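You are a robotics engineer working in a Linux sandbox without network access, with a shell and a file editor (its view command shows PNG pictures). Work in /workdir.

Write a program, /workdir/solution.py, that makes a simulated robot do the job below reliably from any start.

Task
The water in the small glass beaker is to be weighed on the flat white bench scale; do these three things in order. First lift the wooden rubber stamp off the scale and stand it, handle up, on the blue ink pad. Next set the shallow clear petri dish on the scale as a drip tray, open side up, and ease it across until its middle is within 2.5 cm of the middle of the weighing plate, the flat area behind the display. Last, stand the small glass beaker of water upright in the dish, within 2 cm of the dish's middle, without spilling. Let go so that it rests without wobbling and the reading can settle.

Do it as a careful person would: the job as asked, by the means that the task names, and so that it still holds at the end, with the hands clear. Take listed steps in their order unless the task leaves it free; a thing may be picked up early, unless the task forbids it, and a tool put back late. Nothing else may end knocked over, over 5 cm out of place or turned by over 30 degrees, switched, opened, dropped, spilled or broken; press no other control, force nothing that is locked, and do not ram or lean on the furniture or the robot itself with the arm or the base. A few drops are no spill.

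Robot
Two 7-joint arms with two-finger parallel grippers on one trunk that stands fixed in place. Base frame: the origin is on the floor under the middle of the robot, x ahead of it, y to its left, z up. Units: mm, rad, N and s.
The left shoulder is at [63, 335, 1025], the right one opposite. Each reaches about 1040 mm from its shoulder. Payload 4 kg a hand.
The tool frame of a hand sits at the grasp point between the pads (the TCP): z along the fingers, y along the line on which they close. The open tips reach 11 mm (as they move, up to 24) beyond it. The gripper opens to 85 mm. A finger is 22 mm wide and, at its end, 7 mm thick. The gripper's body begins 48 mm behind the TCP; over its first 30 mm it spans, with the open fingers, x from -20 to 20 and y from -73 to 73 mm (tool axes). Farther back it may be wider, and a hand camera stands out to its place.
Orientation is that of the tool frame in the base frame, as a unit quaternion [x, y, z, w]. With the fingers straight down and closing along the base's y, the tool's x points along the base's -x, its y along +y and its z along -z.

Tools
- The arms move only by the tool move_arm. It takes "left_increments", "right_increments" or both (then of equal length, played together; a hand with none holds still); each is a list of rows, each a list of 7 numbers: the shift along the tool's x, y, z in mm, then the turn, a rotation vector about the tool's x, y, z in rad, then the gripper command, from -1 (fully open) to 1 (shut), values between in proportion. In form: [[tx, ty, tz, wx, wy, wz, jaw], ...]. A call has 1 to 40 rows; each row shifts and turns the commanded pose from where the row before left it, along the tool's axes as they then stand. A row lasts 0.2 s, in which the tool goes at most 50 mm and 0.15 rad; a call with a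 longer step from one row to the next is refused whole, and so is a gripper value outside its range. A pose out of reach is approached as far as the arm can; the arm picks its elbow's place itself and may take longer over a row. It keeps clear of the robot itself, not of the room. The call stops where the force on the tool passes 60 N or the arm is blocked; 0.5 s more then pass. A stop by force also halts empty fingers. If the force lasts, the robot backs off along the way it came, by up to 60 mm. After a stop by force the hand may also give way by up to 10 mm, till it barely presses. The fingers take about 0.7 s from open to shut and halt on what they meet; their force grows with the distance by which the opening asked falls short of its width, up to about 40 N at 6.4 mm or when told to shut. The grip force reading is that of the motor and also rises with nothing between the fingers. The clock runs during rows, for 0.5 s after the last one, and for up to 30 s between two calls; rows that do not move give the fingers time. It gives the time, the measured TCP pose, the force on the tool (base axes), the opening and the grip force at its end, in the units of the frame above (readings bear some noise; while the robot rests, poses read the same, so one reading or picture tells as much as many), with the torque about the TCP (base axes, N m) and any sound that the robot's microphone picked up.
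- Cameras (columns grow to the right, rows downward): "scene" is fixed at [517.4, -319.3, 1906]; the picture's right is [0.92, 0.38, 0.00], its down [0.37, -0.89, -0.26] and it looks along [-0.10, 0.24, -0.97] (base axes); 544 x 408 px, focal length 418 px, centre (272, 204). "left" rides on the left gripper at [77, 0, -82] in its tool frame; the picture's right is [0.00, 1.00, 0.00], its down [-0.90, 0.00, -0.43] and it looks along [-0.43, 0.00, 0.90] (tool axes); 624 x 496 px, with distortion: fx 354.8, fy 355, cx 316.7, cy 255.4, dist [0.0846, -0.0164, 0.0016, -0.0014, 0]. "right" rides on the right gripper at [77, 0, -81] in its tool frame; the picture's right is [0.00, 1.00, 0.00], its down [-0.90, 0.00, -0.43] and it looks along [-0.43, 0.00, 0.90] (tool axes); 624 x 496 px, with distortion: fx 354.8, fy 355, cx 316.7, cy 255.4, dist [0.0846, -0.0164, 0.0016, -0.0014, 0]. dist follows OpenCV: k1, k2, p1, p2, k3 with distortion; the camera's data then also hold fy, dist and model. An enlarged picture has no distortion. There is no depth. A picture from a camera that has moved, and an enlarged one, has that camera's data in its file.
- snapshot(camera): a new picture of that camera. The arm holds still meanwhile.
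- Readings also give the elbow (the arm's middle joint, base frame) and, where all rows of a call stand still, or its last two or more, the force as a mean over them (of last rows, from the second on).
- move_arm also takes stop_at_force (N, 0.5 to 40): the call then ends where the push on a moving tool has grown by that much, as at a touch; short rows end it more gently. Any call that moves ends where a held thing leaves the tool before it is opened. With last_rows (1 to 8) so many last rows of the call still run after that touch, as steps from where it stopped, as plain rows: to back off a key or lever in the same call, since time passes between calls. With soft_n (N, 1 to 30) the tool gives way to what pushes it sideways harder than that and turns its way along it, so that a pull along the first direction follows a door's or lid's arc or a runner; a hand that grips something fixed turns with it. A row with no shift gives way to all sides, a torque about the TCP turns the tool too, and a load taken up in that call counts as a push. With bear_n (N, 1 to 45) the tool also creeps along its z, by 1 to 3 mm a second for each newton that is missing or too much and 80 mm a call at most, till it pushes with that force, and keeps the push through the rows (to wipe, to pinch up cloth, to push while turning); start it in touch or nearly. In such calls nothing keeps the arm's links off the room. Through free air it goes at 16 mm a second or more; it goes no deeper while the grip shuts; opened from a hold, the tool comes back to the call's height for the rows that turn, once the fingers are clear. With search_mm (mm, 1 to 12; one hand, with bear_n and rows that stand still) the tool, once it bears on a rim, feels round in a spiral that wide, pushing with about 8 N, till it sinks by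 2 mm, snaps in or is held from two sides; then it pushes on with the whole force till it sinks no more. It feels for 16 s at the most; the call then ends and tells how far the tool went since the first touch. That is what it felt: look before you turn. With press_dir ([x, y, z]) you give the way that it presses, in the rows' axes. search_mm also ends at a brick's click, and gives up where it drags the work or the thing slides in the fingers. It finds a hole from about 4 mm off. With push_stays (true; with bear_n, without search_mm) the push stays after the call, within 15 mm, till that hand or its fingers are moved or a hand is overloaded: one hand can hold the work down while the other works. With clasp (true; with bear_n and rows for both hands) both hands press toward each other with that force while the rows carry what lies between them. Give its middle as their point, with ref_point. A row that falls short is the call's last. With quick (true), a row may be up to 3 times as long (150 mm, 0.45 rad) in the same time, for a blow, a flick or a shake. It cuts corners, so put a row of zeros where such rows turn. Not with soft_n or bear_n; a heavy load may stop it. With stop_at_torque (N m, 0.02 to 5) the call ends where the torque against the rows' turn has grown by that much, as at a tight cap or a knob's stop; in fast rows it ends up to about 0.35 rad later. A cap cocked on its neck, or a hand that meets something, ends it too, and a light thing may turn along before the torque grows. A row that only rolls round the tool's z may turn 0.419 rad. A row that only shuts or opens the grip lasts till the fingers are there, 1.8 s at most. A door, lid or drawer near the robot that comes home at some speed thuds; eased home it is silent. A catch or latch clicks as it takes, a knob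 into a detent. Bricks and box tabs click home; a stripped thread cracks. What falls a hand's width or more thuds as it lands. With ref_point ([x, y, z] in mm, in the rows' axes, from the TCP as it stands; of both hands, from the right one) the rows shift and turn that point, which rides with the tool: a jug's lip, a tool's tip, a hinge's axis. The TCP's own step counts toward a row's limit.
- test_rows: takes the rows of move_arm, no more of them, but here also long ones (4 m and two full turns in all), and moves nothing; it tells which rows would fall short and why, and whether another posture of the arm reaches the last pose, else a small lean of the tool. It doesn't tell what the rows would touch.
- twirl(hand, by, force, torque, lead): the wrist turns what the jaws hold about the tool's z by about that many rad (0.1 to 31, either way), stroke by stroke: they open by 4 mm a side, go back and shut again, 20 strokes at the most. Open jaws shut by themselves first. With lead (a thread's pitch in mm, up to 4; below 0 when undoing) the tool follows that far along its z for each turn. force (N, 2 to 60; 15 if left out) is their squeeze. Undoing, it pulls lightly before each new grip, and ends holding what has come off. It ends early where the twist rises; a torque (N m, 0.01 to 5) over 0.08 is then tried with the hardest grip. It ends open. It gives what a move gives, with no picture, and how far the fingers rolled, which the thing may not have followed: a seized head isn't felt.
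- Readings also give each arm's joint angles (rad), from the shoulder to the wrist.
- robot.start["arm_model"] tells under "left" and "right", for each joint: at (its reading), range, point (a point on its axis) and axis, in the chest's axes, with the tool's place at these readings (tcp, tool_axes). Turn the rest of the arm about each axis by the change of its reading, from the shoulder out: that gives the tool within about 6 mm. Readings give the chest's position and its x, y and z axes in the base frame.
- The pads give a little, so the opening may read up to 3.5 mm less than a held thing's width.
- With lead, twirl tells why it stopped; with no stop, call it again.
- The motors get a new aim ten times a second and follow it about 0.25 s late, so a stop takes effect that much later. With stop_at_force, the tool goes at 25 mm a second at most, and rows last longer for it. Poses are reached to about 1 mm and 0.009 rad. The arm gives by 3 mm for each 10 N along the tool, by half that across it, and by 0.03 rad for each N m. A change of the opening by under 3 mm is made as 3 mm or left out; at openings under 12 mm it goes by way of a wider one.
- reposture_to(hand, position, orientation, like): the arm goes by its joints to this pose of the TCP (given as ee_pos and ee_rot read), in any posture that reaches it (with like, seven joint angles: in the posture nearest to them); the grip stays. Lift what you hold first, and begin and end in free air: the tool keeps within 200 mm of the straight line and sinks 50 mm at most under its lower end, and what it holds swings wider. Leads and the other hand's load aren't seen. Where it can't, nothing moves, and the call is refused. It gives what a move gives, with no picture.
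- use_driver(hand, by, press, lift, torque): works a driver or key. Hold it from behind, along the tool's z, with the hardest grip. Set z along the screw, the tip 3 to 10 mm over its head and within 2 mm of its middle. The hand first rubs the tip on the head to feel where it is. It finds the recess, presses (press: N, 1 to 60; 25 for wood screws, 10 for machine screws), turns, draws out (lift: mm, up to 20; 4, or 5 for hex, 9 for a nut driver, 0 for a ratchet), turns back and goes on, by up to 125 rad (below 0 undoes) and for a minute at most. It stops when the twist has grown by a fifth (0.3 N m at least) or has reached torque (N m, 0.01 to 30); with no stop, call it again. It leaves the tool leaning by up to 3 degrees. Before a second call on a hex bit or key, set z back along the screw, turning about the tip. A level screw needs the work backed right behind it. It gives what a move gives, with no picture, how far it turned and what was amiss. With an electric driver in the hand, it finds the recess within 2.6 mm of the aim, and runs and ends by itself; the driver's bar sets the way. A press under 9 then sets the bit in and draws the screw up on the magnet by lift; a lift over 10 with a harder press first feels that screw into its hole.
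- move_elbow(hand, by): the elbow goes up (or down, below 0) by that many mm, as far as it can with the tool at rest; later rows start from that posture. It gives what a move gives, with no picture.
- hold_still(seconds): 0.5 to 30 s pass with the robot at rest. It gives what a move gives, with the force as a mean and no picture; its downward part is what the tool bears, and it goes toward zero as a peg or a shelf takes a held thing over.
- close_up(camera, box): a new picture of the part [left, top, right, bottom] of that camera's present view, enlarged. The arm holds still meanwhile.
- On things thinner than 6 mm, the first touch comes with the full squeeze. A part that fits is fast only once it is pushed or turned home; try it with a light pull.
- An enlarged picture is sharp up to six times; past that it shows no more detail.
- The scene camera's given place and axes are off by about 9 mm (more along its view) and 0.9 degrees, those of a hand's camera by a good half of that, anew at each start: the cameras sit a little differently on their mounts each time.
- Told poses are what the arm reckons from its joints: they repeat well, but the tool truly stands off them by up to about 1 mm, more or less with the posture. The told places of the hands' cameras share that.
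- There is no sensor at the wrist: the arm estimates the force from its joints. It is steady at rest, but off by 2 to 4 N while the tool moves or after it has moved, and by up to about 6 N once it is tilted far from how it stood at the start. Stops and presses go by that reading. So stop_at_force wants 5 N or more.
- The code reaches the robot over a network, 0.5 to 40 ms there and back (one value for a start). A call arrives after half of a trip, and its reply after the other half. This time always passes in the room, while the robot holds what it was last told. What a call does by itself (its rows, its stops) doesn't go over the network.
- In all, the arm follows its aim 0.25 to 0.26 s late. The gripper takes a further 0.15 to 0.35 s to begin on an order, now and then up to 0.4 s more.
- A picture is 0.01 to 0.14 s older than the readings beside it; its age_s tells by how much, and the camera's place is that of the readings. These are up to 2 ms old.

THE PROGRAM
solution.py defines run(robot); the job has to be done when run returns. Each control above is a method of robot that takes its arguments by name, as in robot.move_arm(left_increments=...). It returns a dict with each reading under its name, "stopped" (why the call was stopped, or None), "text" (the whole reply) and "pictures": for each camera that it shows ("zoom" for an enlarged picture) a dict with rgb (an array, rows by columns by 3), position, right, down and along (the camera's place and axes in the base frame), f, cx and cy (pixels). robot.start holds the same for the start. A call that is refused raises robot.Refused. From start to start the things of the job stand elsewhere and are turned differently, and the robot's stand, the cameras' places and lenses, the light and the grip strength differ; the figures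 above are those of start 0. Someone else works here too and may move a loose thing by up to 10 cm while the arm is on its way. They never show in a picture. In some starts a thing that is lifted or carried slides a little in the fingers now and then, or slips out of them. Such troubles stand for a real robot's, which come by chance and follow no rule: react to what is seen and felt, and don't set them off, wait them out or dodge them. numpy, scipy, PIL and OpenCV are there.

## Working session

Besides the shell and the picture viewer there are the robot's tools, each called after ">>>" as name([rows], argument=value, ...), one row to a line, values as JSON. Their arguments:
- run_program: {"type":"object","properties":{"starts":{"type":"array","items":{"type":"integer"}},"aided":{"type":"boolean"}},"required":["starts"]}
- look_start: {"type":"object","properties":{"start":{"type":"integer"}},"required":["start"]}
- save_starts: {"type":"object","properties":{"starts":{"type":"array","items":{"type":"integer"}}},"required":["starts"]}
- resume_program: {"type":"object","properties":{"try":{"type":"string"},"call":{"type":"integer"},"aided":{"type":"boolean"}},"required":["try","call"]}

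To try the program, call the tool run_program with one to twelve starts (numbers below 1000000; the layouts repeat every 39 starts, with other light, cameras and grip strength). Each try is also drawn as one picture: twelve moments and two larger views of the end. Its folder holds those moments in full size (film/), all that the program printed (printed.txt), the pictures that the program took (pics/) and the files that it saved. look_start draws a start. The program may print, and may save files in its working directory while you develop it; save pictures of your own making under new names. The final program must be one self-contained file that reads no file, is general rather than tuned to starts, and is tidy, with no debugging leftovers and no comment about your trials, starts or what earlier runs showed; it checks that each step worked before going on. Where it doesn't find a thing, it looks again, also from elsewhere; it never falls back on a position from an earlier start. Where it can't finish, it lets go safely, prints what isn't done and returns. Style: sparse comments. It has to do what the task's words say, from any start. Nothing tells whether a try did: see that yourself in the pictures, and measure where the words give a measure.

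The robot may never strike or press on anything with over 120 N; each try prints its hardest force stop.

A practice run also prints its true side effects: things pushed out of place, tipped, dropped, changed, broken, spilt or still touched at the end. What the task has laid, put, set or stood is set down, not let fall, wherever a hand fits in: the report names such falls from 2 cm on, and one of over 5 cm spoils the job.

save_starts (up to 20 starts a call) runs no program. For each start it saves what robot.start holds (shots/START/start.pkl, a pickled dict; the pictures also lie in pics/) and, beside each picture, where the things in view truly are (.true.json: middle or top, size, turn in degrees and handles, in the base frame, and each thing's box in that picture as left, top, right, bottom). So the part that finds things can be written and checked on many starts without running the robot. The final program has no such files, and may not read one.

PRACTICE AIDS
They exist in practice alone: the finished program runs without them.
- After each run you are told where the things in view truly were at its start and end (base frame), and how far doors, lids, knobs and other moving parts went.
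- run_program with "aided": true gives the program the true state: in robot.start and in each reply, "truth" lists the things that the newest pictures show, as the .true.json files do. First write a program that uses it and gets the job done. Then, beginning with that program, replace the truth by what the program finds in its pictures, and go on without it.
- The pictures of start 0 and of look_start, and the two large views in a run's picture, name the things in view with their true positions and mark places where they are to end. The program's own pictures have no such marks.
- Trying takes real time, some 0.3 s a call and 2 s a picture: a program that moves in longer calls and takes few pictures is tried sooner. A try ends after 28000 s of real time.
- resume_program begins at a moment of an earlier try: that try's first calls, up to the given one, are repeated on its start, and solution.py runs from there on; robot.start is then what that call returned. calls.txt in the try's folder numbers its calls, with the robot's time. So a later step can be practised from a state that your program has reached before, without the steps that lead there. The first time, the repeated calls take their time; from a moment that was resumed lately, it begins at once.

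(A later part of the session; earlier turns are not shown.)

>>> run_program(starts=[232,230,234,235,236,237], aided=true)

```text
start 232: the program ran to its end; ended at 971 s after 336 calls; force stops 0; side effects: stamp tipped; ink pad was pushed out of place; picture: runs/028_start232/film.png
truly, at the start (base frame, mm): rubber stamp middle [568.0, 8.0, 966.0], turned -51.0 degrees; ink pad middle [511.0, -368.0, 916.0], turned -101.0 degrees; petri dish middle [520.0, 190.0, 917.0], turned -90.0 degrees; bench scale pan top [588.0, 0.0, 928.0], turned -90.0 degrees; small beaker middle [638.0, 236.0, 947.0], turned -55.0 degrees; bench scale tare button middle [484.0, -55.0, 929.0], slid to -0.0 (shut 0.0, open 2.0); bench scale middle [570.0, 0.0, 919.0], turned -90.0 degrees; sieve lid middle [630.0, 444.0, 972.0], turned -90.0 degrees; test sieve middle [630.0, 444.0, 944.0], turned -122.0 degrees; sieve pan middle [630.0, 444.0, 920.0], turned -90.0 degrees; long wing bolt middle [755.0, -137.0, 965.0], turned -70.0 degrees; long wing bolt middle [755.0, -198.0, 965.0], turned 4.0 degrees
truly, at the end (base frame, mm): rubber stamp middle [645.0, -453.0, 925.0], turned -101.0 degrees; ink pad middle [527.0, -298.0, 916.0], turned -99.0 degrees; petri dish middle [520.0, 190.0, 917.0], turned -90.0 degrees; bench scale pan top [588.0, 0.0, 928.0], turned -90.0 degrees; small beaker middle [638.0, 236.0, 947.0], turned -55.0 degrees; soil core middle [762.0, -452.0, 939.0], turned -105.0 degrees; soil core middle [762.0, -530.0, 939.0], turned -98.0 degrees; long wing bolt middle [756.0, -320.0, 965.0], turned 152.0 degrees; sieve lid middle [630.0, 444.0, 972.0], turned -90.0 degrees; long wing bolt middle [756.0, -264.0, 965.0], turned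 78.0 degrees; soil core middle [762.0, -608.0, 939.0], turned -91.0 degrees; core tray middle [800.0, -530.0, 918.0], turned -90.0 degrees; long wing bolt middle [814.0, -322.0, 965.0], turned -171.0 degrees; test sieve middle [630.0, 444.0, 944.0], turned -122.0 degrees; sieve pan middle [630.0, 444.0, 920.0], turned -90.0 degrees; long wing bolt middle [755.0, -198.0, 965.0], turned 4.0 degrees
truly, parts that move: bench scale tare button slides from 0 (shut) to 2 (open) mm: -0 at the start, -0 to -0 on the way, -0 at the end
90s let fall at edge of scale
95s lies [536.0, -140.0, 925.0] -13.0 89
201s trouble: the thing slipped out of the fingers @ _go/move_stamp/carry/follow
375s trouble: the fingers shut to 0 mm @ _go/move_stamp/grasp/take
376s trouble: the right hand did not get there: stopped in row 4 (right hand): the held thing left the tool; the commanded pose is now the measured one @ _go/let_go/back_out/follow
419s trouble: the fingers shut to 0 mm @ _go/move_stamp/grasp/take
420s trouble: the right hand did not get there: stopped in row 4 (right hand): the held thing left the tool; the commanded pose is now the measured one @ _go/let_go/back_out/follow
457s trouble: the right hand did not get there: stopped in row 1 (right hand): the held thing left the tool; the commanded pose is now the measured one @ _go/move_stamp/grasp/take/grip
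498s trouble: the thing slipped out of the fingers @ _go/move_stamp/carry/follow
669s trouble: the fingers shut to 0 mm @ _go/move_stamp/grasp/take
670s trouble: the right hand did not get there: stopped in row 4 (right hand): the held thing left the tool; the commanded pose is now the measured one @ _go/let_go/back_out/follow
970s trouble: the fingers shut to 0 mm @ _go
970s FAILED the fingers shut to 0 mm [645.0, -453.0, 925.0] -101.0 89

start 230: the program ran to its end; ended at 264 s after 131 calls; force stops 0; side effects: none; picture: runs/028_start230/film.png
truly, at the start (base frame, mm): rubber stamp middle [640.0, 19.0, 966.0], turned -171.0 degrees; ink pad middle [548.0, -415.0, 916.0], turned -101.0 degrees; petri dish middle [505.0, 222.0, 917.0], turned 18.0 degrees; bench scale pan top [588.0, 0.0, 928.0], turned -90.0 degrees; small beaker middle [627.0, 238.0, 947.0], turned -58.0 degrees; bench scale tare button middle [484.0, -55.0, 929.0], slid to -0.0 (shut 0.0, open 2.0); bench scale middle [570.0, 0.0, 919.0], turned -90.0 degrees; long wing bolt middle [755.0, -137.0, 965.0], turned -70.0 degrees; long wing bolt middle [755.0, -198.0, 965.0], turned 4.0 degrees; sieve lid middle [630.0, 444.0, 972.0], turned -90.0 degrees; long wing bolt middle [756.0, -264.0, 965.0], turned 78.0 degrees; test sieve middle [630.0, 444.0, 944.0], turned -122.0 degrees; sieve pan middle [630.0, 444.0, 920.0], turned -90.0 degrees; long wing bolt middle [756.0, -320.0, 965.0], turned 152.0 degrees; long wing bolt middle [815.0, -134.0, 965.0], turned -33.0 degrees; long wing bolt middle [815.0, -201.0, 965.0], turned 41.0 degrees
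truly, at the end (base frame, mm): rubber stamp middle [548.0, -412.0, 960.0], turned 80.0 degrees; ink pad middle [548.0, -415.0, 916.0], turned -101.0 degrees; petri dish middle [505.0, 222.0, 917.0], turned 18.0 degrees; bench scale pan top [588.0, 0.0, 928.0], turned -90.0 degrees; small beaker middle [627.0, 238.0, 947.0], turned -58.0 degrees; sieve lid middle [630.0, 444.0, 972.0], turned -90.0 degrees; long wing bolt middle [756.0, -320.0, 965.0], turned 152.0 degrees; soil core middle [762.0, -452.0, 939.0], turned -105.0 degrees; test sieve middle [630.0, 444.0, 944.0], turned -122.0 degrees; long wing bolt middle [756.0, -264.0, 965.0], turned 78.0 degrees; soil core middle [762.0, -530.0, 939.0], turned -98.0 degrees; sieve pan middle [630.0, 444.0, 920.0], turned -90.0 degrees; long wing bolt middle [755.0, -198.0, 965.0], turned 4.0 degrees; core tray middle [800.0, -530.0, 918.0], turned -90.0 degrees; long bolt tray middle [785.0, -230.0, 918.0], turned -90.0 degrees; bench scale tare button middle [484.0, -55.0, 929.0], slid to -0.0 (shut 0.0, open 2.0)
truly, parts that move: bench scale tare button slides from 0 (shut) to 2 (open) mm: -0 at the start, -0 to -0 on the way, -0 at the end
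100s lies [513.0, -237.0, 948.0] 167.0 0
129s SET [ 0.  4. 44.] 0
159s let fall at [601.1 -88.3] toward 63
168s lies [579.0, -138.0, 948.0] 91.0 0
195s SET [-2. -1. 44.] 0
225s let fall at [ 581.1 -216.8] toward 53
237s lies [535.0, -257.0, 948.0] 26.0 0
264s SET [ 0.  3. 44.] 0

start 234: the program ran to its end; ended at 533 s after 204 calls; force stops 0; side effects: none; picture: runs/028_start234/film.png
truly, at the start (base frame, mm): rubber stamp middle [561.0, -24.0, 966.0], turned 137.0 degrees; ink pad middle [527.0, -350.0, 916.0], turned -52.0 degrees; petri dish middle [513.0, 166.0, 917.0], turned 57.0 degrees; bench scale pan top [588.0, 0.0, 928.0], turned -90.0 degrees; small beaker middle [636.0, 189.0, 947.0], turned 8.0 degrees; bench scale tare button middle [484.0, -55.0, 929.0], slid to -0.0 (shut 0.0, open 2.0); bench scale middle [570.0, 0.0, 919.0], turned -90.0 degrees; long wing bolt middle [755.0, -137.0, 965.0], turned -70.0 degrees; long wing bolt middle [755.0, -198.0, 965.0], turned 4.0 degrees
truly, at the end (base frame, mm): rubber stamp middle [530.0, -349.0, 960.0], turned 140.0 degrees; ink pad middle [527.0, -351.0, 916.0], turned -52.0 degrees; petri dish middle [513.0, 166.0, 917.0], turned 57.0 degrees; bench scale pan top [588.0, 0.0, 928.0], turned -90.0 degrees; small beaker middle [636.0, 189.0, 947.0], turned 8.0 degrees; sieve lid middle [630.0, 444.0, 972.0], turned -90.0 degrees; long wing bolt middle [756.0, -320.0, 965.0], turned 152.0 degrees; long wing bolt middle [756.0, -264.0, 965.0], turned 78.0 degrees; test sieve middle [630.0, 444.0, 944.0], turned -122.0 degrees; bench scale tare button middle [484.0, -55.0, 929.0], slid to -0.0 (shut 0.0, open 2.0); sieve pan middle [630.0, 444.0, 920.0], turned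 -90.0 degrees; long wing bolt middle [755.0, -198.0, 965.0], turned 4.0 degrees; soil core middle [762.0, -452.0, 939.0], turned -105.0 degrees; long wing bolt middle [814.0, -322.0, 965.0], turned -171.0 degrees; soil core middle [762.0, -530.0, 939.0], turned -98.0 degrees; long wing bolt middle [814.0, -261.0, 965.0], turned 115.0 degrees
truly, parts that move: bench scale tare button slides from 0 (shut) to 2 (open) mm: -0 at the start, -0 to -0 on the way, -0 at the end
102s let fall at [ 526.6 -272.4] toward -12
107s lies [465.0, -283.0, 948.0] -154.0 0
140s SET [ 0.  1. 44.] 0
159s let fall at edge of scale
163s lies [516.0, -138.0, 925.0] 140.0 89
250s trouble: the thing slipped out of the fingers @ _go/move_stamp/carry/follow
366s SET [13. 12. 44.] 0
390s let fall at [ 532.7 -214. ] toward 7
411s lies [478.0, -263.0, 925.0] 2.0 89
533s SET [ 3.  2. 44.] 0

start 235: the program ran to its end; ended at 898 s after 325 calls; force stops 0; side effects: none; picture: runs/028_start235/film.png
truly, at the start (base frame, mm): rubber stamp middle [647.0, 19.0, 966.0], turned 149.0 degrees; ink pad middle [575.0, -196.0, 916.0], turned 29.0 degrees; petri dish middle [570.0, 190.0, 917.0], turned -90.0 degrees; bench scale pan top [638.0, 0.0, 928.0], turned -90.0 degrees; small beaker middle [687.0, 172.0, 947.0], turned -71.0 degrees; bench scale tare button middle [534.0, -55.0, 929.0], slid to -0.0 (shut 0.0, open 2.0); bench scale middle [620.0, 0.0, 919.0], turned -90.0 degrees; sieve lid middle [680.0, 444.0, 972.0], turned -90.0 degrees; test sieve middle [680.0, 444.0, 944.0], turned -122.0 degrees; sieve pan middle [680.0, 444.0, 920.0], turned -90.0 degrees
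truly, at the end (base frame, mm): rubber stamp middle [595.0, -321.0, 960.0], turned 22.0 degrees; ink pad middle [594.0, -322.0, 916.0], turned 22.0 degrees; petri dish middle [570.0, 190.0, 917.0], turned -90.0 degrees; bench scale pan top [638.0, 0.0, 928.0], turned -90.0 degrees; small beaker middle [687.0, 172.0, 947.0], turned -71.0 degrees; bench scale tare button middle [534.0, -55.0, 929.0], slid to -0.0 (shut 0.0, open 2.0); sieve lid middle [680.0, 444.0, 972.0], turned -90.0 degrees; soil core middle [812.0, -452.0, 939.0], turned -105.0 degrees; long bolt tray middle [835.0, -230.0, 918.0], turned -90.0 degrees; test sieve middle [680.0, 444.0, 944.0], turned -122.0 degrees; bench scale middle [620.0, 0.0, 919.0], turned -90.0 degrees; sieve pan middle [680.0, 444.0, 920.0], turned -90.0 degrees; soil core middle [812.0, -530.0, 939.0], turned -98.0 degrees; core tray middle [850.0, -530.0, 918.0], turned -90.0 degrees
truly, parts that move: bench scale tare button slides from 0 (shut) to 2 (open) mm: -0 at the start, -0 to -0 on the way, -0 at the end
98s let fall at [ 570. -185.] toward -7
103s lies [520.0, -106.0, 934.0] 15.0 72
245s trouble: the thing slipped out of the fingers @ _go/move_stamp/carry/follow
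339s trouble: the thing slipped out of the fingers @ _go/move_stamp/carry/follow
447s SET [ 0.  2. 44.] 0
462s let fall at edge of ink pad
466s lies [571.0, -198.0, 925.0] -143.0 89
563s trouble: the thing slipped out of the fingers @ _go/move_stamp/carry/follow
622s trouble: the right hand did not get there: out of reach @ ve_stamp/put_down/let_go/back_out/follow
623s trouble: the right hand did not get there: out of reach @ ve_stamp/put_down/let_go/back_out/follow
638s SET [ 2. -2. 44.] 0
673s let fall at [ 607.5 -155.3] toward 1
694s lies [591.0, -196.0, 925.0] 55.0 89
794s trouble: the thing slipped out of the fingers @ _go/move_stamp/carry/follow
898s SET [ 1.  1. 44.] 0

start 236: the program ran to its end; ended at 429 s after 161 calls; force stops 0; side effects: none; picture: runs/028_start236/film.png
truly, at the start (base frame, mm): rubber stamp middle [641.0, -96.0, 966.0], turned -69.0 degrees; ink pad middle [565.0, -336.0, 916.0], turned 143.0 degrees; petri dish middle [567.0, 122.0, 917.0], turned -67.0 degrees; bench scale pan top [638.0, -50.0, 928.0], turned -90.0 degrees; small beaker middle [682.0, 123.0, 947.0], turned 158.0 degrees; bench scale tare button middle [534.0, -105.0, 929.0], slid to -0.0 (shut 0.0, open 2.0); bench scale middle [620.0, -50.0, 919.0], turned -90.0 degrees; long wing bolt middle [805.0, -187.0, 965.0], turned -70.0 degrees; long wing bolt middle [805.0, -247.0, 965.0], turned 4.0 degrees; long wing bolt middle [806.0, -314.0, 965.0], turned 78.0 degrees
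truly, at the end (base frame, mm): rubber stamp middle [570.0, -336.0, 960.0], turned 139.0 degrees; ink pad middle [565.0, -336.0, 916.0], turned 143.0 degrees; petri dish middle [567.0, 122.0, 917.0], turned -67.0 degrees; bench scale pan top [638.0, -50.0, 928.0], turned -90.0 degrees; small beaker middle [682.0, 123.0, 947.0], turned 158.0 degrees; bench scale tare button middle [534.0, -105.0, 929.0], slid to -0.0 (shut 0.0, open 2.0); sieve lid middle [680.0, 394.0, 972.0], turned -90.0 degrees; test sieve middle [680.0, 394.0, 944.0], turned -122.0 degrees; bench scale middle [620.0, -50.0, 919.0], turned -90.0 degrees; long wing bolt middle [805.0, -187.0, 965.0], turned -70.0 degrees; sieve pan middle [680.0, 394.0, 920.0], turned -90.0 degrees; long bolt tray middle [835.0, -280.0, 918.0], turned -90.0 degrees
truly, parts that move: bench scale tare button slides from 0 (shut) to 2 (open) mm: -0 at the start, -0 to -0 on the way, -0 at the end
93s let fall at edge of ink pad
97s lies [622.0, -267.0, 925.0] -57.0 89
220s SET [ 2.  2. 44.] 0
237s let fall at edge of scale
241s lies [604.0, -189.0, 925.0] -19.0 89
358s SET [ 2.  2. 44.] 0
376s let fall at edge of scale
380s lies [627.0, -159.0, 959.0] 128.0 27
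429s SET [ 5.  0. 44.] 0

start 237: the program ran to its end; ended at 478 s after 186 calls; force stops 0; side effects: none; picture: runs/028_start237/film.png
truly, at the start (base frame, mm): rubber stamp middle [573.0, 51.0, 966.0], turned 174.0 degrees; ink pad middle [558.0, -352.0, 916.0], turned 152.0 degrees; petri dish middle [551.0, 273.0, 917.0], turned -62.0 degrees; bench scale pan top [638.0, 50.0, 928.0], turned -90.0 degrees; small beaker middle [708.0, 185.0, 947.0], turned -83.0 degrees; bench scale tare button middle [534.0, -5.0, 929.0], slid to -0.0 (shut 0.0, open 2.0); bench scale middle [620.0, 50.0, 919.0], turned -90.0 degrees; sieve lid middle [680.0, 494.0, 972.0], turned -90.0 degrees
truly, at the end (base frame, mm): rubber stamp middle [556.0, -351.0, 960.0], turned 139.0 degrees; ink pad middle [558.0, -352.0, 916.0], turned 153.0 degrees; petri dish middle [551.0, 273.0, 917.0], turned -62.0 degrees; bench scale pan top [638.0, 50.0, 928.0], turned -90.0 degrees; small beaker middle [708.0, 185.0, 947.0], turned -83.0 degrees; long wing bolt middle [806.0, -270.0, 965.0], turned 152.0 degrees; soil core middle [812.0, -402.0, 939.0], turned -105.0 degrees; sieve lid middle [680.0, 494.0, 972.0], turned -90.0 degrees; long wing bolt middle [806.0, -214.0, 965.0], turned 78.0 degrees; soil core middle [812.0, -480.0, 939.0], turned -98.0 degrees; test sieve middle [680.0, 494.0, 944.0], turned -122.0 degrees; bench scale tare button middle [534.0, -5.0, 929.0], slid to -0.0 (shut 0.0, open 2.0); long wing bolt middle [805.0, -148.0, 965.0], turned 4.0 degrees; sieve pan middle [680.0, 494.0, 920.0], turned -90.0 degrees; long wing bolt middle [864.0, -272.0, 965.0], turned -171.0 degrees; soil core middle [812.0, -558.0, 939.0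], turned -91.0 degrees
truly, parts that move: bench scale tare button slides from 0 (shut) to 2 (open) mm: -0 at the start, -0 to -0 on the way, -0 at the end
96s let fall at edge of ink pad
101s lies [563.0, -246.0, 925.0] 172.0 89
216s SET [-1.  1. 44.] 0
231s let fall at edge of ink pad
235s lies [600.0, -268.0, 925.0] 128.0 89
343s SET [-1.  1. 44.] 0
358s let fall at edge of ink pad
362s lies [591.0, -257.0, 925.0] 140.0 89
478s SET [-2.  1. 44.] 0
```

```bash
cd /workdir && ls && wc -l vis_cam.py vis_find.py arm.py job.py && cat job.py
```

```text
aided2.py
arm.py
bak
build.py
cal0.py
clean.py
clut.py
crop.py
data.py
dev.py
inj_beaker.py
inj_drop.py
inj_edge.py
inj_fling.py
inj_pics.py
inj_stop.py
inj_t.py
inj_tip.py
job.py
kin.py
lib.py
marg.py
mont.py
mounts.pkl
o1.txt
pics
res.py
runs
shots
show.py
slides.py
solution.py
start0
summ.py
t_cal.py
t_col.py
t_det.py
t_e.py
t_f.py
t_h.py
t_l.pkl
t_l.py
t_m.py
t_o.py
t_p.py
t_r.py
t_w.pkl
t_w.py
v
vis_cam.py
vis_find.py
  153 vis_cam.py
  215 vis_find.py
  166 arm.py
  415 job.py
  949 total
# How a thing is handled: its width in the grip, the opening on the way in, how far short of it
# the last look is taken, and the carry's clearance and pace (mm a row).
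Handling = namedtuple("Handling", "width opening short clearance pace")
HANDLING = {**dict.fromkeys((STAMP, *LEANING), Handling(29, OPEN, 45, 15, 22)),
            **dict.fromkeys(ON_END, Handling(28, 66, 45, 15, 18)), FALLEN: Handling(62, 78, 45, 15, 18),
            DISH: Handling(5, 28, 21, 15, 20), BEAKER: Handling(54, OPEN, 60, 22, 15)}
# The heights at which flat things bear each thing.
BEARERS = {"stamp": {SCALE: 18, PAD: 12}, "dish": {SCALE: 18}, "beaker": {SCALE: 18, DISH: 4}}
# A grasp pose and a carry to `goal` with a turn (rotation vector) and a sideways bend.
Move = namedtuple("Move", "cost pos rot goal turn bend", defaults=[0])


def spin(angle):
    return np.array([0, 0, angle])


class Job:
    def __init__(self, robot):
        self.arms = {1: Arm(robot, "left"), -1: Arm(robot, "right")}
        self.arm = self.arms[1]
        self.things = {}
        self.clutter = self.front = self.beaker_home = self.hang = None
        self.turned_back = False

    # Looking

    def use_arm_for(self, xy):
        """Take the arm on that side of the scale, with the other one out of its way."""
        aside = xy[1] - (self.things[SCALE].xy[1] if SCALE in self.things else 0)
        if abs(aside) > 90 and self.arm.sign * aside < 0:
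            self.arm.park()
            self.arm = self.arms[-self.arm.sign]
        return self.arm

    def look_down(self, xy, height=LOOKOUT):
        arm = self.use_arm_for(xy)
        arm.unwind()
        if arm.gap < OPEN - 3:
            arm.grip(OPEN)
        farthest = self.things[SCALE].xy[0] - 20 if SCALE in self.things else np.inf
        with suppress(Trouble):
            arm.go((min(xy[0] - 60, farthest), xy[1], height), lean(arm.heading(xy) / 3, 28))
        return arm.look()

    def support(self, kind, xy):
        """The height of what bears a thing whose middle is there."""
        return max([BENCH] + [self.things[flat].foot + height for flat, height in BEARERS.get(kind.name, {}).items()
                              if flat in self.things and self.things[flat].distance(xy) < 0])

    def match(self, view, kind, centre, within):
        """The best match for a thing near `centre`, standing on whatever is there."""
        spots = [centre] + [thing.xy for thing in self.things.values() if thing.distance(centre) < within]
        feet = {BENCH} | {self.support(kind, xy) for xy in spots}
        find = detect(view, kind, feet, centre, within)
        if kind is STAMP and find.certainty() < 0.12:
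            upset = [detect(view, shape, feet, centre, within) for shape in (FALLEN, *ON_END, *LEANING)]
            find = max(find, *upset, key=Find.certainty)
        foot = self.support(kind, find.point(find.shape.base))
        if foot != find.foot:
            mark = find.foot + find.shape.parts[0][2]
            find = detect(view, find.shape, [foot], view.onto(at(find.xy, mark), mark + foot - find.foot), 10)
        return find

    def spot(self, view, kind, centre, within=120):
        """Note and return the thing if this view shows it near `centre`."""
        find = self.match(view, kind, centre, within)
        if find.certainty() > 0:
            self.things[kind] = find
            return find
        return None

    def locate(self, kind):
        """Look for a thing from above its last place, then from elsewhere along the bench."""
        middle = self.things[SCALE].xy if SCALE in self.things else np.array([REACH, 0])
        last = self.things[kind].xy if kind in self.things else middle
        elsewhere = [middle + (x, y) for x in (-60, 50) for y in (-400, -220, 0, 220, 380)]
        lookouts = [(last, LOOKOUT - 45)] if kind in self.things else []
        lookouts += [(xy, LOOKOUT) for xy in [last] + sorted(elsewhere, key=lambda xy: norm(xy - last))]
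        for xy, height in lookouts:
            view = self.look_down(xy, height)
            if self.spot(view, kind, xy, 170):
                return view
        raise Trouble(f"the {kind.name} was not found")

    def survey(self):
        self.arms[-1].prepare()
        self.arms[1].prepare()
        views = [self.locate(SCALE)]
        scale = self.things[SCALE]
        views += [self.look_down(scale.xy + (0, y)) for y in (240, -280)]
        for kind in PAD, STAMP, DISH, BEAKER:
            best = max((self.match(view, kind, view.pos[:2] + (40, 0), 190) for view in views), key=Find.certainty)
            if best.certainty() > 0:
                self.things[kind] = best
            else:
                self.locate(kind)
        self.front = scale.border()[:, 0].min() + 35
        points = np.vstack([clutter_in(view, self.things.values()) for view in views])
        self.clutter = KDTree(np.vstack([(0, 0), points[points[:, 0] > self.front]]))

    # Planning

    def others(self, thing):
        return [other for other in self.things.values() if other.shape.name != thing.shape.name]

    def room(self, points, thing, above):
        """The least distance from these points to the clutter and to other things that rise over `above`."""
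        xy, z = points[..., :2], points[..., 2]
        gaps = [np.hypot(self.clutter.query(xy)[0], np.maximum(z - CLUTTER_TOP, 0))]
        gaps += [np.hypot(np.maximum(other.distance(xy), 0), np.maximum(z - other.top, 0))
                 for other in self.others(thing) if other.top > above]
        return np.min(gaps)

    def route(self, thing, move):
        """The TCP's way for a carry just clear of the flat things, and the room that it leaves."""
        shares = np.linspace(0, 1, 16)
        line = move.goal - thing.xy
        across = unit(np.arctan2(line[1], line[0]) + np.pi / 2)
        xy = thing.xy + np.outer(shares, line) + np.outer(np.sin(np.pi * shares), across) * move.bend
        floor = np.full(len(xy), BENCH)
        for flat in self.others(thing):
            if flat.shape.size[2] < 20:
                beyond = np.maximum(flat.distance(xy) - thing.shape.size[0] / 2 - 6, 0)
                floor = np.maximum(floor, flat.top - 0.6 * beyond)
        hand = move.pos + move.rot.apply(hand_outline(HANDLING[thing.shape].width))
        body = np.vstack([move.pos, hand, thing.hull()]) - at(thing.xy, (thing.foot + thing.top) / 2)
        swept = np.einsum("nij,mj->nmi", turning(move.turn, shares).as_matrix(), body)
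        swept += at(xy, floor + HANDLING[thing.shape].clearance - swept[..., 2].min(1))[:, None]
        overhang = max(min(self.front, thing.xy[0], move.goal[0]) - xy[:, 0].min(), 0)
        return swept[:, 0], self.room(swept, thing, BENCH + 20) - overhang / 2

    def choose(self, thing, moves):
        """Of these moves, the roomiest and least costly one that the arm can reach."""
        rated = []
        for move in moves:
            hand = move.pos + move.rot.apply(hand_outline(HANDLING[thing.shape].opening))
            room = self.room(np.vstack([hand, hand + move.rot.apply([0, 0, -30])]), thing, thing.foot + 1)
            for bend in (0, 25, -25, 50, -50):
                path, free = self.route(thing, move._replace(bend=bend))
                merit = min(room, 18) + min(free, 13) + 3 * min(room, free, 6) - move.cost - abs(bend) / 25
                rated.append((merit, move._replace(bend=bend), path))
                if free > 13:
                    break
        for _, move, path in sorted(rated, key=lambda entry: -entry[0])[:60]:
            frames = turning(move.turn, [0, 0, *np.linspace(0, 1, 6)]) * move.rot
            if self.arm.reaches(np.vstack([self.hover(move), move.pos, path[::3]]), frames):
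                return move
        raise Trouble(f"the {thing.shape.name} is out of reach")

    @staticmethod
    def hover(move):
        axis = move.rot.apply([0, 0, 1])
        return move.pos + axis * (TRAVEL + 10 - move.pos[2]) / axis[2]

    # Handling

    def close_in(self, kind, plan):
        """Near a thing in stages with a look at each; where they disagree, a look from above decides."""
        confirmed = False
        for _ in range(6):
            thing = first = self.things[kind]
            handling, move, arm = HANDLING[thing.shape], plan(thing), self.arm
            short = move.rot.apply([0, 0, -handling.short])
            if abs(arm.gap - handling.opening) > 3:
                arm.grip(handling.opening)
            for near in False, True, True:
                arm.go(move.pos + short if near else self.hover(move), move.rot, 20 if near else 40)
                seen = self.spot(arm.look(), kind, thing.xy)
                if seen and HANDLING[seen.shape] is handling and norm(seen.xy - thing.xy) < 7:
                    move = move._replace(pos=move.pos + at(seen.xy - thing.xy, seen.foot - thing.foot))
                    thing = seen
                elif not confirmed:
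                    break
            else:
                self.things[kind] = thing
                return thing, move
            self.locate(kind)
            confirmed = norm(self.things[kind].xy - first.xy) < 5
        raise Trouble(f"the {kind.name} does not stay in its place")

    def grasp(self, thing, move):
        arm = self.arm
        if arm.go(move.pos, pace=5, feel=True):
            if norm(arm.pos - move.pos) > 20:
                raise Trouble(f"the fingers met something above the {thing.shape.name}")
            arm.go(arm.aim + (0, 0, 7))
        arm.take(HANDLING[thing.shape].width)

    def carry(self, thing, move):
        arm = self.arm
        path, _ = self.route(thing, move._replace(pos=arm.aim, rot=arm.facing))
        self.hang = -Rot.from_rotvec(move.turn).apply(thing.hull() - arm.aim)[:, 2].min()
        try:
            arm.go(path[0], pace=6)
            arm.follow(path[1:], move.turn, HANDLING[thing.shape].pace)
        finally:
            thing.xy = move.goal + (arm.pos - path[-1])[:2]
            thing.foot, thing.yaw = arm.aim[2] - self.hang, thing.yaw + move.turn[2]

    def set_down(self, foot):
        self.arm.lower(foot + self.hang, BENCH + self.hang - 30)
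        self.arm.held = 0.0

    def let_go(self):
        """Set down whatever is held, loosen the fingers and draw them back."""
        arm = self.arm
        if arm.held:
            with suppress(Trouble):
                self.set_down(BENCH)
        if arm.jaw == 1 and arm.gap > 1.5:
            arm.grip(arm.gap + 30)
        arm.back_out()

    def put_down(self, thing):
        thing.foot = self.support(thing.shape, thing.xy)
        self.set_down(thing.foot)
        self.let_go()

    def repeat(self, step, check):
        """Try a step till a fresh look shows that it has worked."""
        trouble = "it did not end in its place"
        for _ in range(ATTEMPTS):
            try:
                step()
            except Trouble as why:
                trouble = why
                self.let_go()
            if check():
                return
        raise Trouble(trouble)

    # The stamp

    def plan_stamp(self, stamp):
        arm = self.use_arm_for(self.things[PAD].xy)
        if stamp.shape in (STAMP, *LEANING):
            return self.choose(stamp, self.ways_to_lift(stamp))
        handy = stamp.shape is FALLEN and abs(wrap(stamp.yaw - arm.heading(stamp.xy))) < 0.6
        if handy and self.room(at(stamp.border(), BENCH), stamp, BENCH) > 12:
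            with suppress(Trouble):
                return self.choose(stamp, self.ways_to_raise(stamp))
        return self.choose(stamp, self.ways_to_lay(stamp))

    def ways_to_lift(self, stamp):
        """By the knob, set straight and turned to lie square on the pad as far as that is easy."""
        pad, slant = self.things[PAD], stamp.shape.tilt * np.exp(1j * stamp.yaw)
        knob = at(stamp.xy, stamp.foot + 63 + 15 * abs(slant))
        straighten = Rot.from_rotvec([slant.imag, -slant.real, 0])
        for aside, tilt, share in product((0, -0.4, 0.4, -0.8), (28, 40), (1, 0.6, 0.3, 0)):
            heading = self.arm.heading(stamp.xy) + aside
            ahead = self.arm.heading(pad.xy) - heading
            square = wrap(pad.yaw - stamp.yaw - ahead, np.pi)
            cost = 4 * abs(aside) + (tilt - 28) / 3 + (9 - 5 * share) * abs(square)
            if abs(share * square) < 1:
                turn = Rot.from_rotvec(spin(ahead + share * square)) * straighten
                yield Move(cost, knob, lean(heading, tilt), pad.xy, turn.as_rotvec())

    def ways_to_lay(self, stamp):
        """A fallen stamp by its block, to lie on its side at a free spot with the handle toward the arm."""
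        arm, scale = self.arm, self.things[SCALE]
        if stamp.shape is FALLEN:
            beside = max(self.support(STAMP, xy) for xy in stamp.point(np.add.outer((18, 40), (-47j, 47j)).ravel()))
            tips, rolls = at(stamp.point(29), max(self.support(STAMP, stamp.point(29)) + 20, beside + 9)), (0,)
        else:
            tips, rolls = at(stamp.point(30 - 35 * stamp.shape.tilt), stamp.top - 22), (-0.7, 0.7)
        spots = [np.array([self.front + x, scale.xy[1] + arm.sign * y])
                 for x in range(45, 150, 20) for y in range(150, 460, 20)]
        goal = max(spots, key=lambda xy: 20 * min(self.room(at(xy, BENCH), stamp, BENCH), 68)
                   - norm(xy - stamp.xy) - 2 * abs(norm(arm.from_shoulder(xy)) - REACH))
        for back, tilt, aside, roll in product((0, np.pi), (0, 12, -12, 25, -25), (0, 0.4, -0.4), rolls):
            rot = lean(stamp.yaw + back, tilt)
            pos = tips - rot.apply([0, 0, 11])
            change = Rot.from_euler("ZXZ", [arm.heading(goal) + aside, roll, 1e-3 - stamp.yaw])
            for turn in both_ways(change.as_rotvec()):
                if norm(turn) < 4:
                    yield Move(abs(tilt) / 6 + 4 * abs(aside) + norm(turn), pos, rot, goal, turn)

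    def ways_to_raise(self, stamp):
        """A fallen stamp slantwise by the ends of its block; half a roll of the hand stands it up."""
        pad = self.things[PAD]
        rot, pos = lean(stamp.yaw, 48), at(stamp.point(13.5), stamp.foot + 23)
        for aside in np.linspace(-1.2, 1.2, 9):
            heading = self.arm.heading(pad.xy) + aside
            askew = abs(wrap(heading + np.pi / 2 - pad.yaw, np.pi))
            cramped = max(400 - norm(self.arm.from_shoulder(pad.xy - 170 * unit(heading))), 0)
            for turn in both_ways((lean(heading + np.pi, -42) * rot.inv()).as_rotvec()):
                yield Move(4 * abs(aside) + 4 * askew + cramped / 10 + norm(turn), pos, rot, pad.xy, turn)

    def move_stamp(self):
        stamp, move = self.close_in(STAMP, self.plan_stamp)
        self.grasp(stamp, move)
        self.carry(stamp, move)
        for _ in range(3 if stamp.shape is STAMP else 0):
            pad = self.spot(self.arm.look(), PAD, stamp.xy)
            if pad is None or norm(pad.xy - stamp.xy) < 6:
                break
            self.carry(stamp, move._replace(goal=pad.xy, turn=spin(0), bend=0))
        self.put_down(stamp)

    def stamp_is_set(self):
        view = self.locate(STAMP)
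        stamp = self.things[STAMP]
        if stamp.shape is STAMP and not self.spot(view, PAD, self.things[PAD].xy):
            self.locate(PAD)
        return stamp.shape is STAMP and self.things[PAD].distance(stamp.border()).max() < -1

    # The dish

    def pan(self):
        return self.things[SCALE].point(PAN_OFFSET)

    def plan_dish(self, dish):
        """One finger inside the wall and one outside; it is set down beside the middle of the plate."""
        arm = self.use_arm_for(dish.xy)
        final = arm.heading(self.pan())
        goal = self.pan() + EASE * arm.sign * unit(final + np.pi / 2)
        moves = []
        for aside, side, tilt in product(np.linspace(-1.2, 1.2, 9), (1, -1), (11, 18)):
            heading = arm.heading(dish.xy) + aside
            wall = dish.xy + side * 42 * unit(heading + np.pi / 2) - 18 * np.sin(np.radians(tilt)) * unit(heading)
            cost = 4 * abs(aside) + (side != arm.sign) + tilt - 11
            moves.append(Move(cost, at(wall, dish.foot + 29.3), lean(heading, tilt), goal, spin(final - heading)))
        return self.choose(dish, moves)

    def move_dish(self):
        dish, move = self.close_in(DISH, self.plan_dish)
        arm = self.arm
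        arm.go(at(move.pos, arm.aim[2] - 3))
        arm.lower(move.pos[2], BENCH + 20)
        arm.go(arm.aim + (0, 0, 1.2))
        arm.take(HANDLING[DISH].width)
        self.carry(dish, move)
        self.set_down(self.things[SCALE].top)
        arm.go(arm.aim + (0, 0, 1))
        arm.grip(14)
        across = at(self.pan() - move.goal, 0) / EASE
        arm.go(arm.aim + (EASE + 4.5) * across, pace=4)
        arm.go(arm.aim - 4.5 * across)
        arm.back_out()

    def look_at_scale(self, *kinds):
        view = self.locate(SCALE)
        for kind in kinds:
            if not self.spot(view, kind, self.pan()):
                view = self.locate(kind)
        return view

    def dish_offset(self):
        return norm(self.things[DISH].xy - self.pan())

    def dish_is_set(self):
        self.look_at_scale(DISH)
        return self.dish_offset() < 14

    # The beaker

    def plan_beaker(self, beaker, goal):
        arm = self.use_arm_for(beaker.xy)
        moves = []
        for aside, tilt in product((0, -0.4, 0.4, -0.8, 0.8), (36, 46)):
            heading = arm.heading(beaker.xy) + aside
            moves.append(Move(4 * abs(aside) + (tilt - 36) / 3, at(beaker.xy, beaker.foot + 45),
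                              lean(heading, tilt), goal, spin(arm.heading(goal) - heading)))
        return self.choose(beaker, moves)

    def bring_beaker(self, goal):
        beaker, move = self.close_in(BEAKER, lambda thing: self.plan_beaker(thing, goal))
        if beaker.foot == BENCH:
            self.beaker_home = beaker.xy
        self.grasp(beaker, move)
        self.carry(beaker, move)
        return beaker, move

    def move_beaker(self):
        """The beaker hides what is under it, so it halts short of the dish for a last look."""
        if self.dish_offset() > 19:
            if self.things[BEAKER].foot > BENCH:
                self.put_down(self.bring_beaker(self.beaker_home)[0])
            self.repeat(self.move_dish, self.dish_is_set)
        arm, middle = self.use_arm_for(self.things[BEAKER].xy), self.things[DISH].xy
        beaker, move = self.bring_beaker(middle - 60 * unit(arm.heading(middle) - 0.7 * arm.sign))
        view = self.arm.look()
        view.hide(beaker.hull(3))
        if (self.spot(view, DISH, middle) or self.turned_back) and self.dish_offset() <= 19:
            self.carry(beaker, move._replace(goal=self.things[DISH].xy, turn=spin(0), bend=0))
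        else:
            self.turned_back = True
            self.carry(beaker, move._replace(goal=self.beaker_home, turn=-move.turn, bend=-move.bend))
        self.put_down(beaker)

    def beaker_is_set(self):
        view = self.look_at_scale(DISH, BEAKER)
        beaker = self.things[BEAKER]
        mouth = detect(view, MOUTH, [beaker.foot], beaker.xy, 25)
        leans = beaker.score < 0.78 and norm(mouth.xy - beaker.xy) > 9
        return self.dish_offset() <= 19 and norm(beaker.xy - self.things[DISH].xy) < 13 and not leans


def run(robot):
    job = Job(robot)
    todo = [("the stamp is not stood on the ink pad", job.move_stamp, job.stamp_is_set),
            ("the dish is not set in the middle of the scale", job.move_dish, job.dish_is_set),
            ("the beaker is not stood in the dish", job.move_beaker, job.beaker_is_set)]
    try:
        job.survey()
        while todo:
            job.repeat(*todo[0][1:])
            todo.pop(0)
        print("Done: the stamp stands on the ink pad, and the beaker in the dish on the scale.")
    except (Trouble, robot.Refused) as why:
        print(f"Not done ({why}): " + "; ".join(text for text, _, _ in todo) + ".")
    with suppress(Trouble, robot.Refused):
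        job.let_go()
        job.arm.park()
    robot.hold_still(seconds=2)
```

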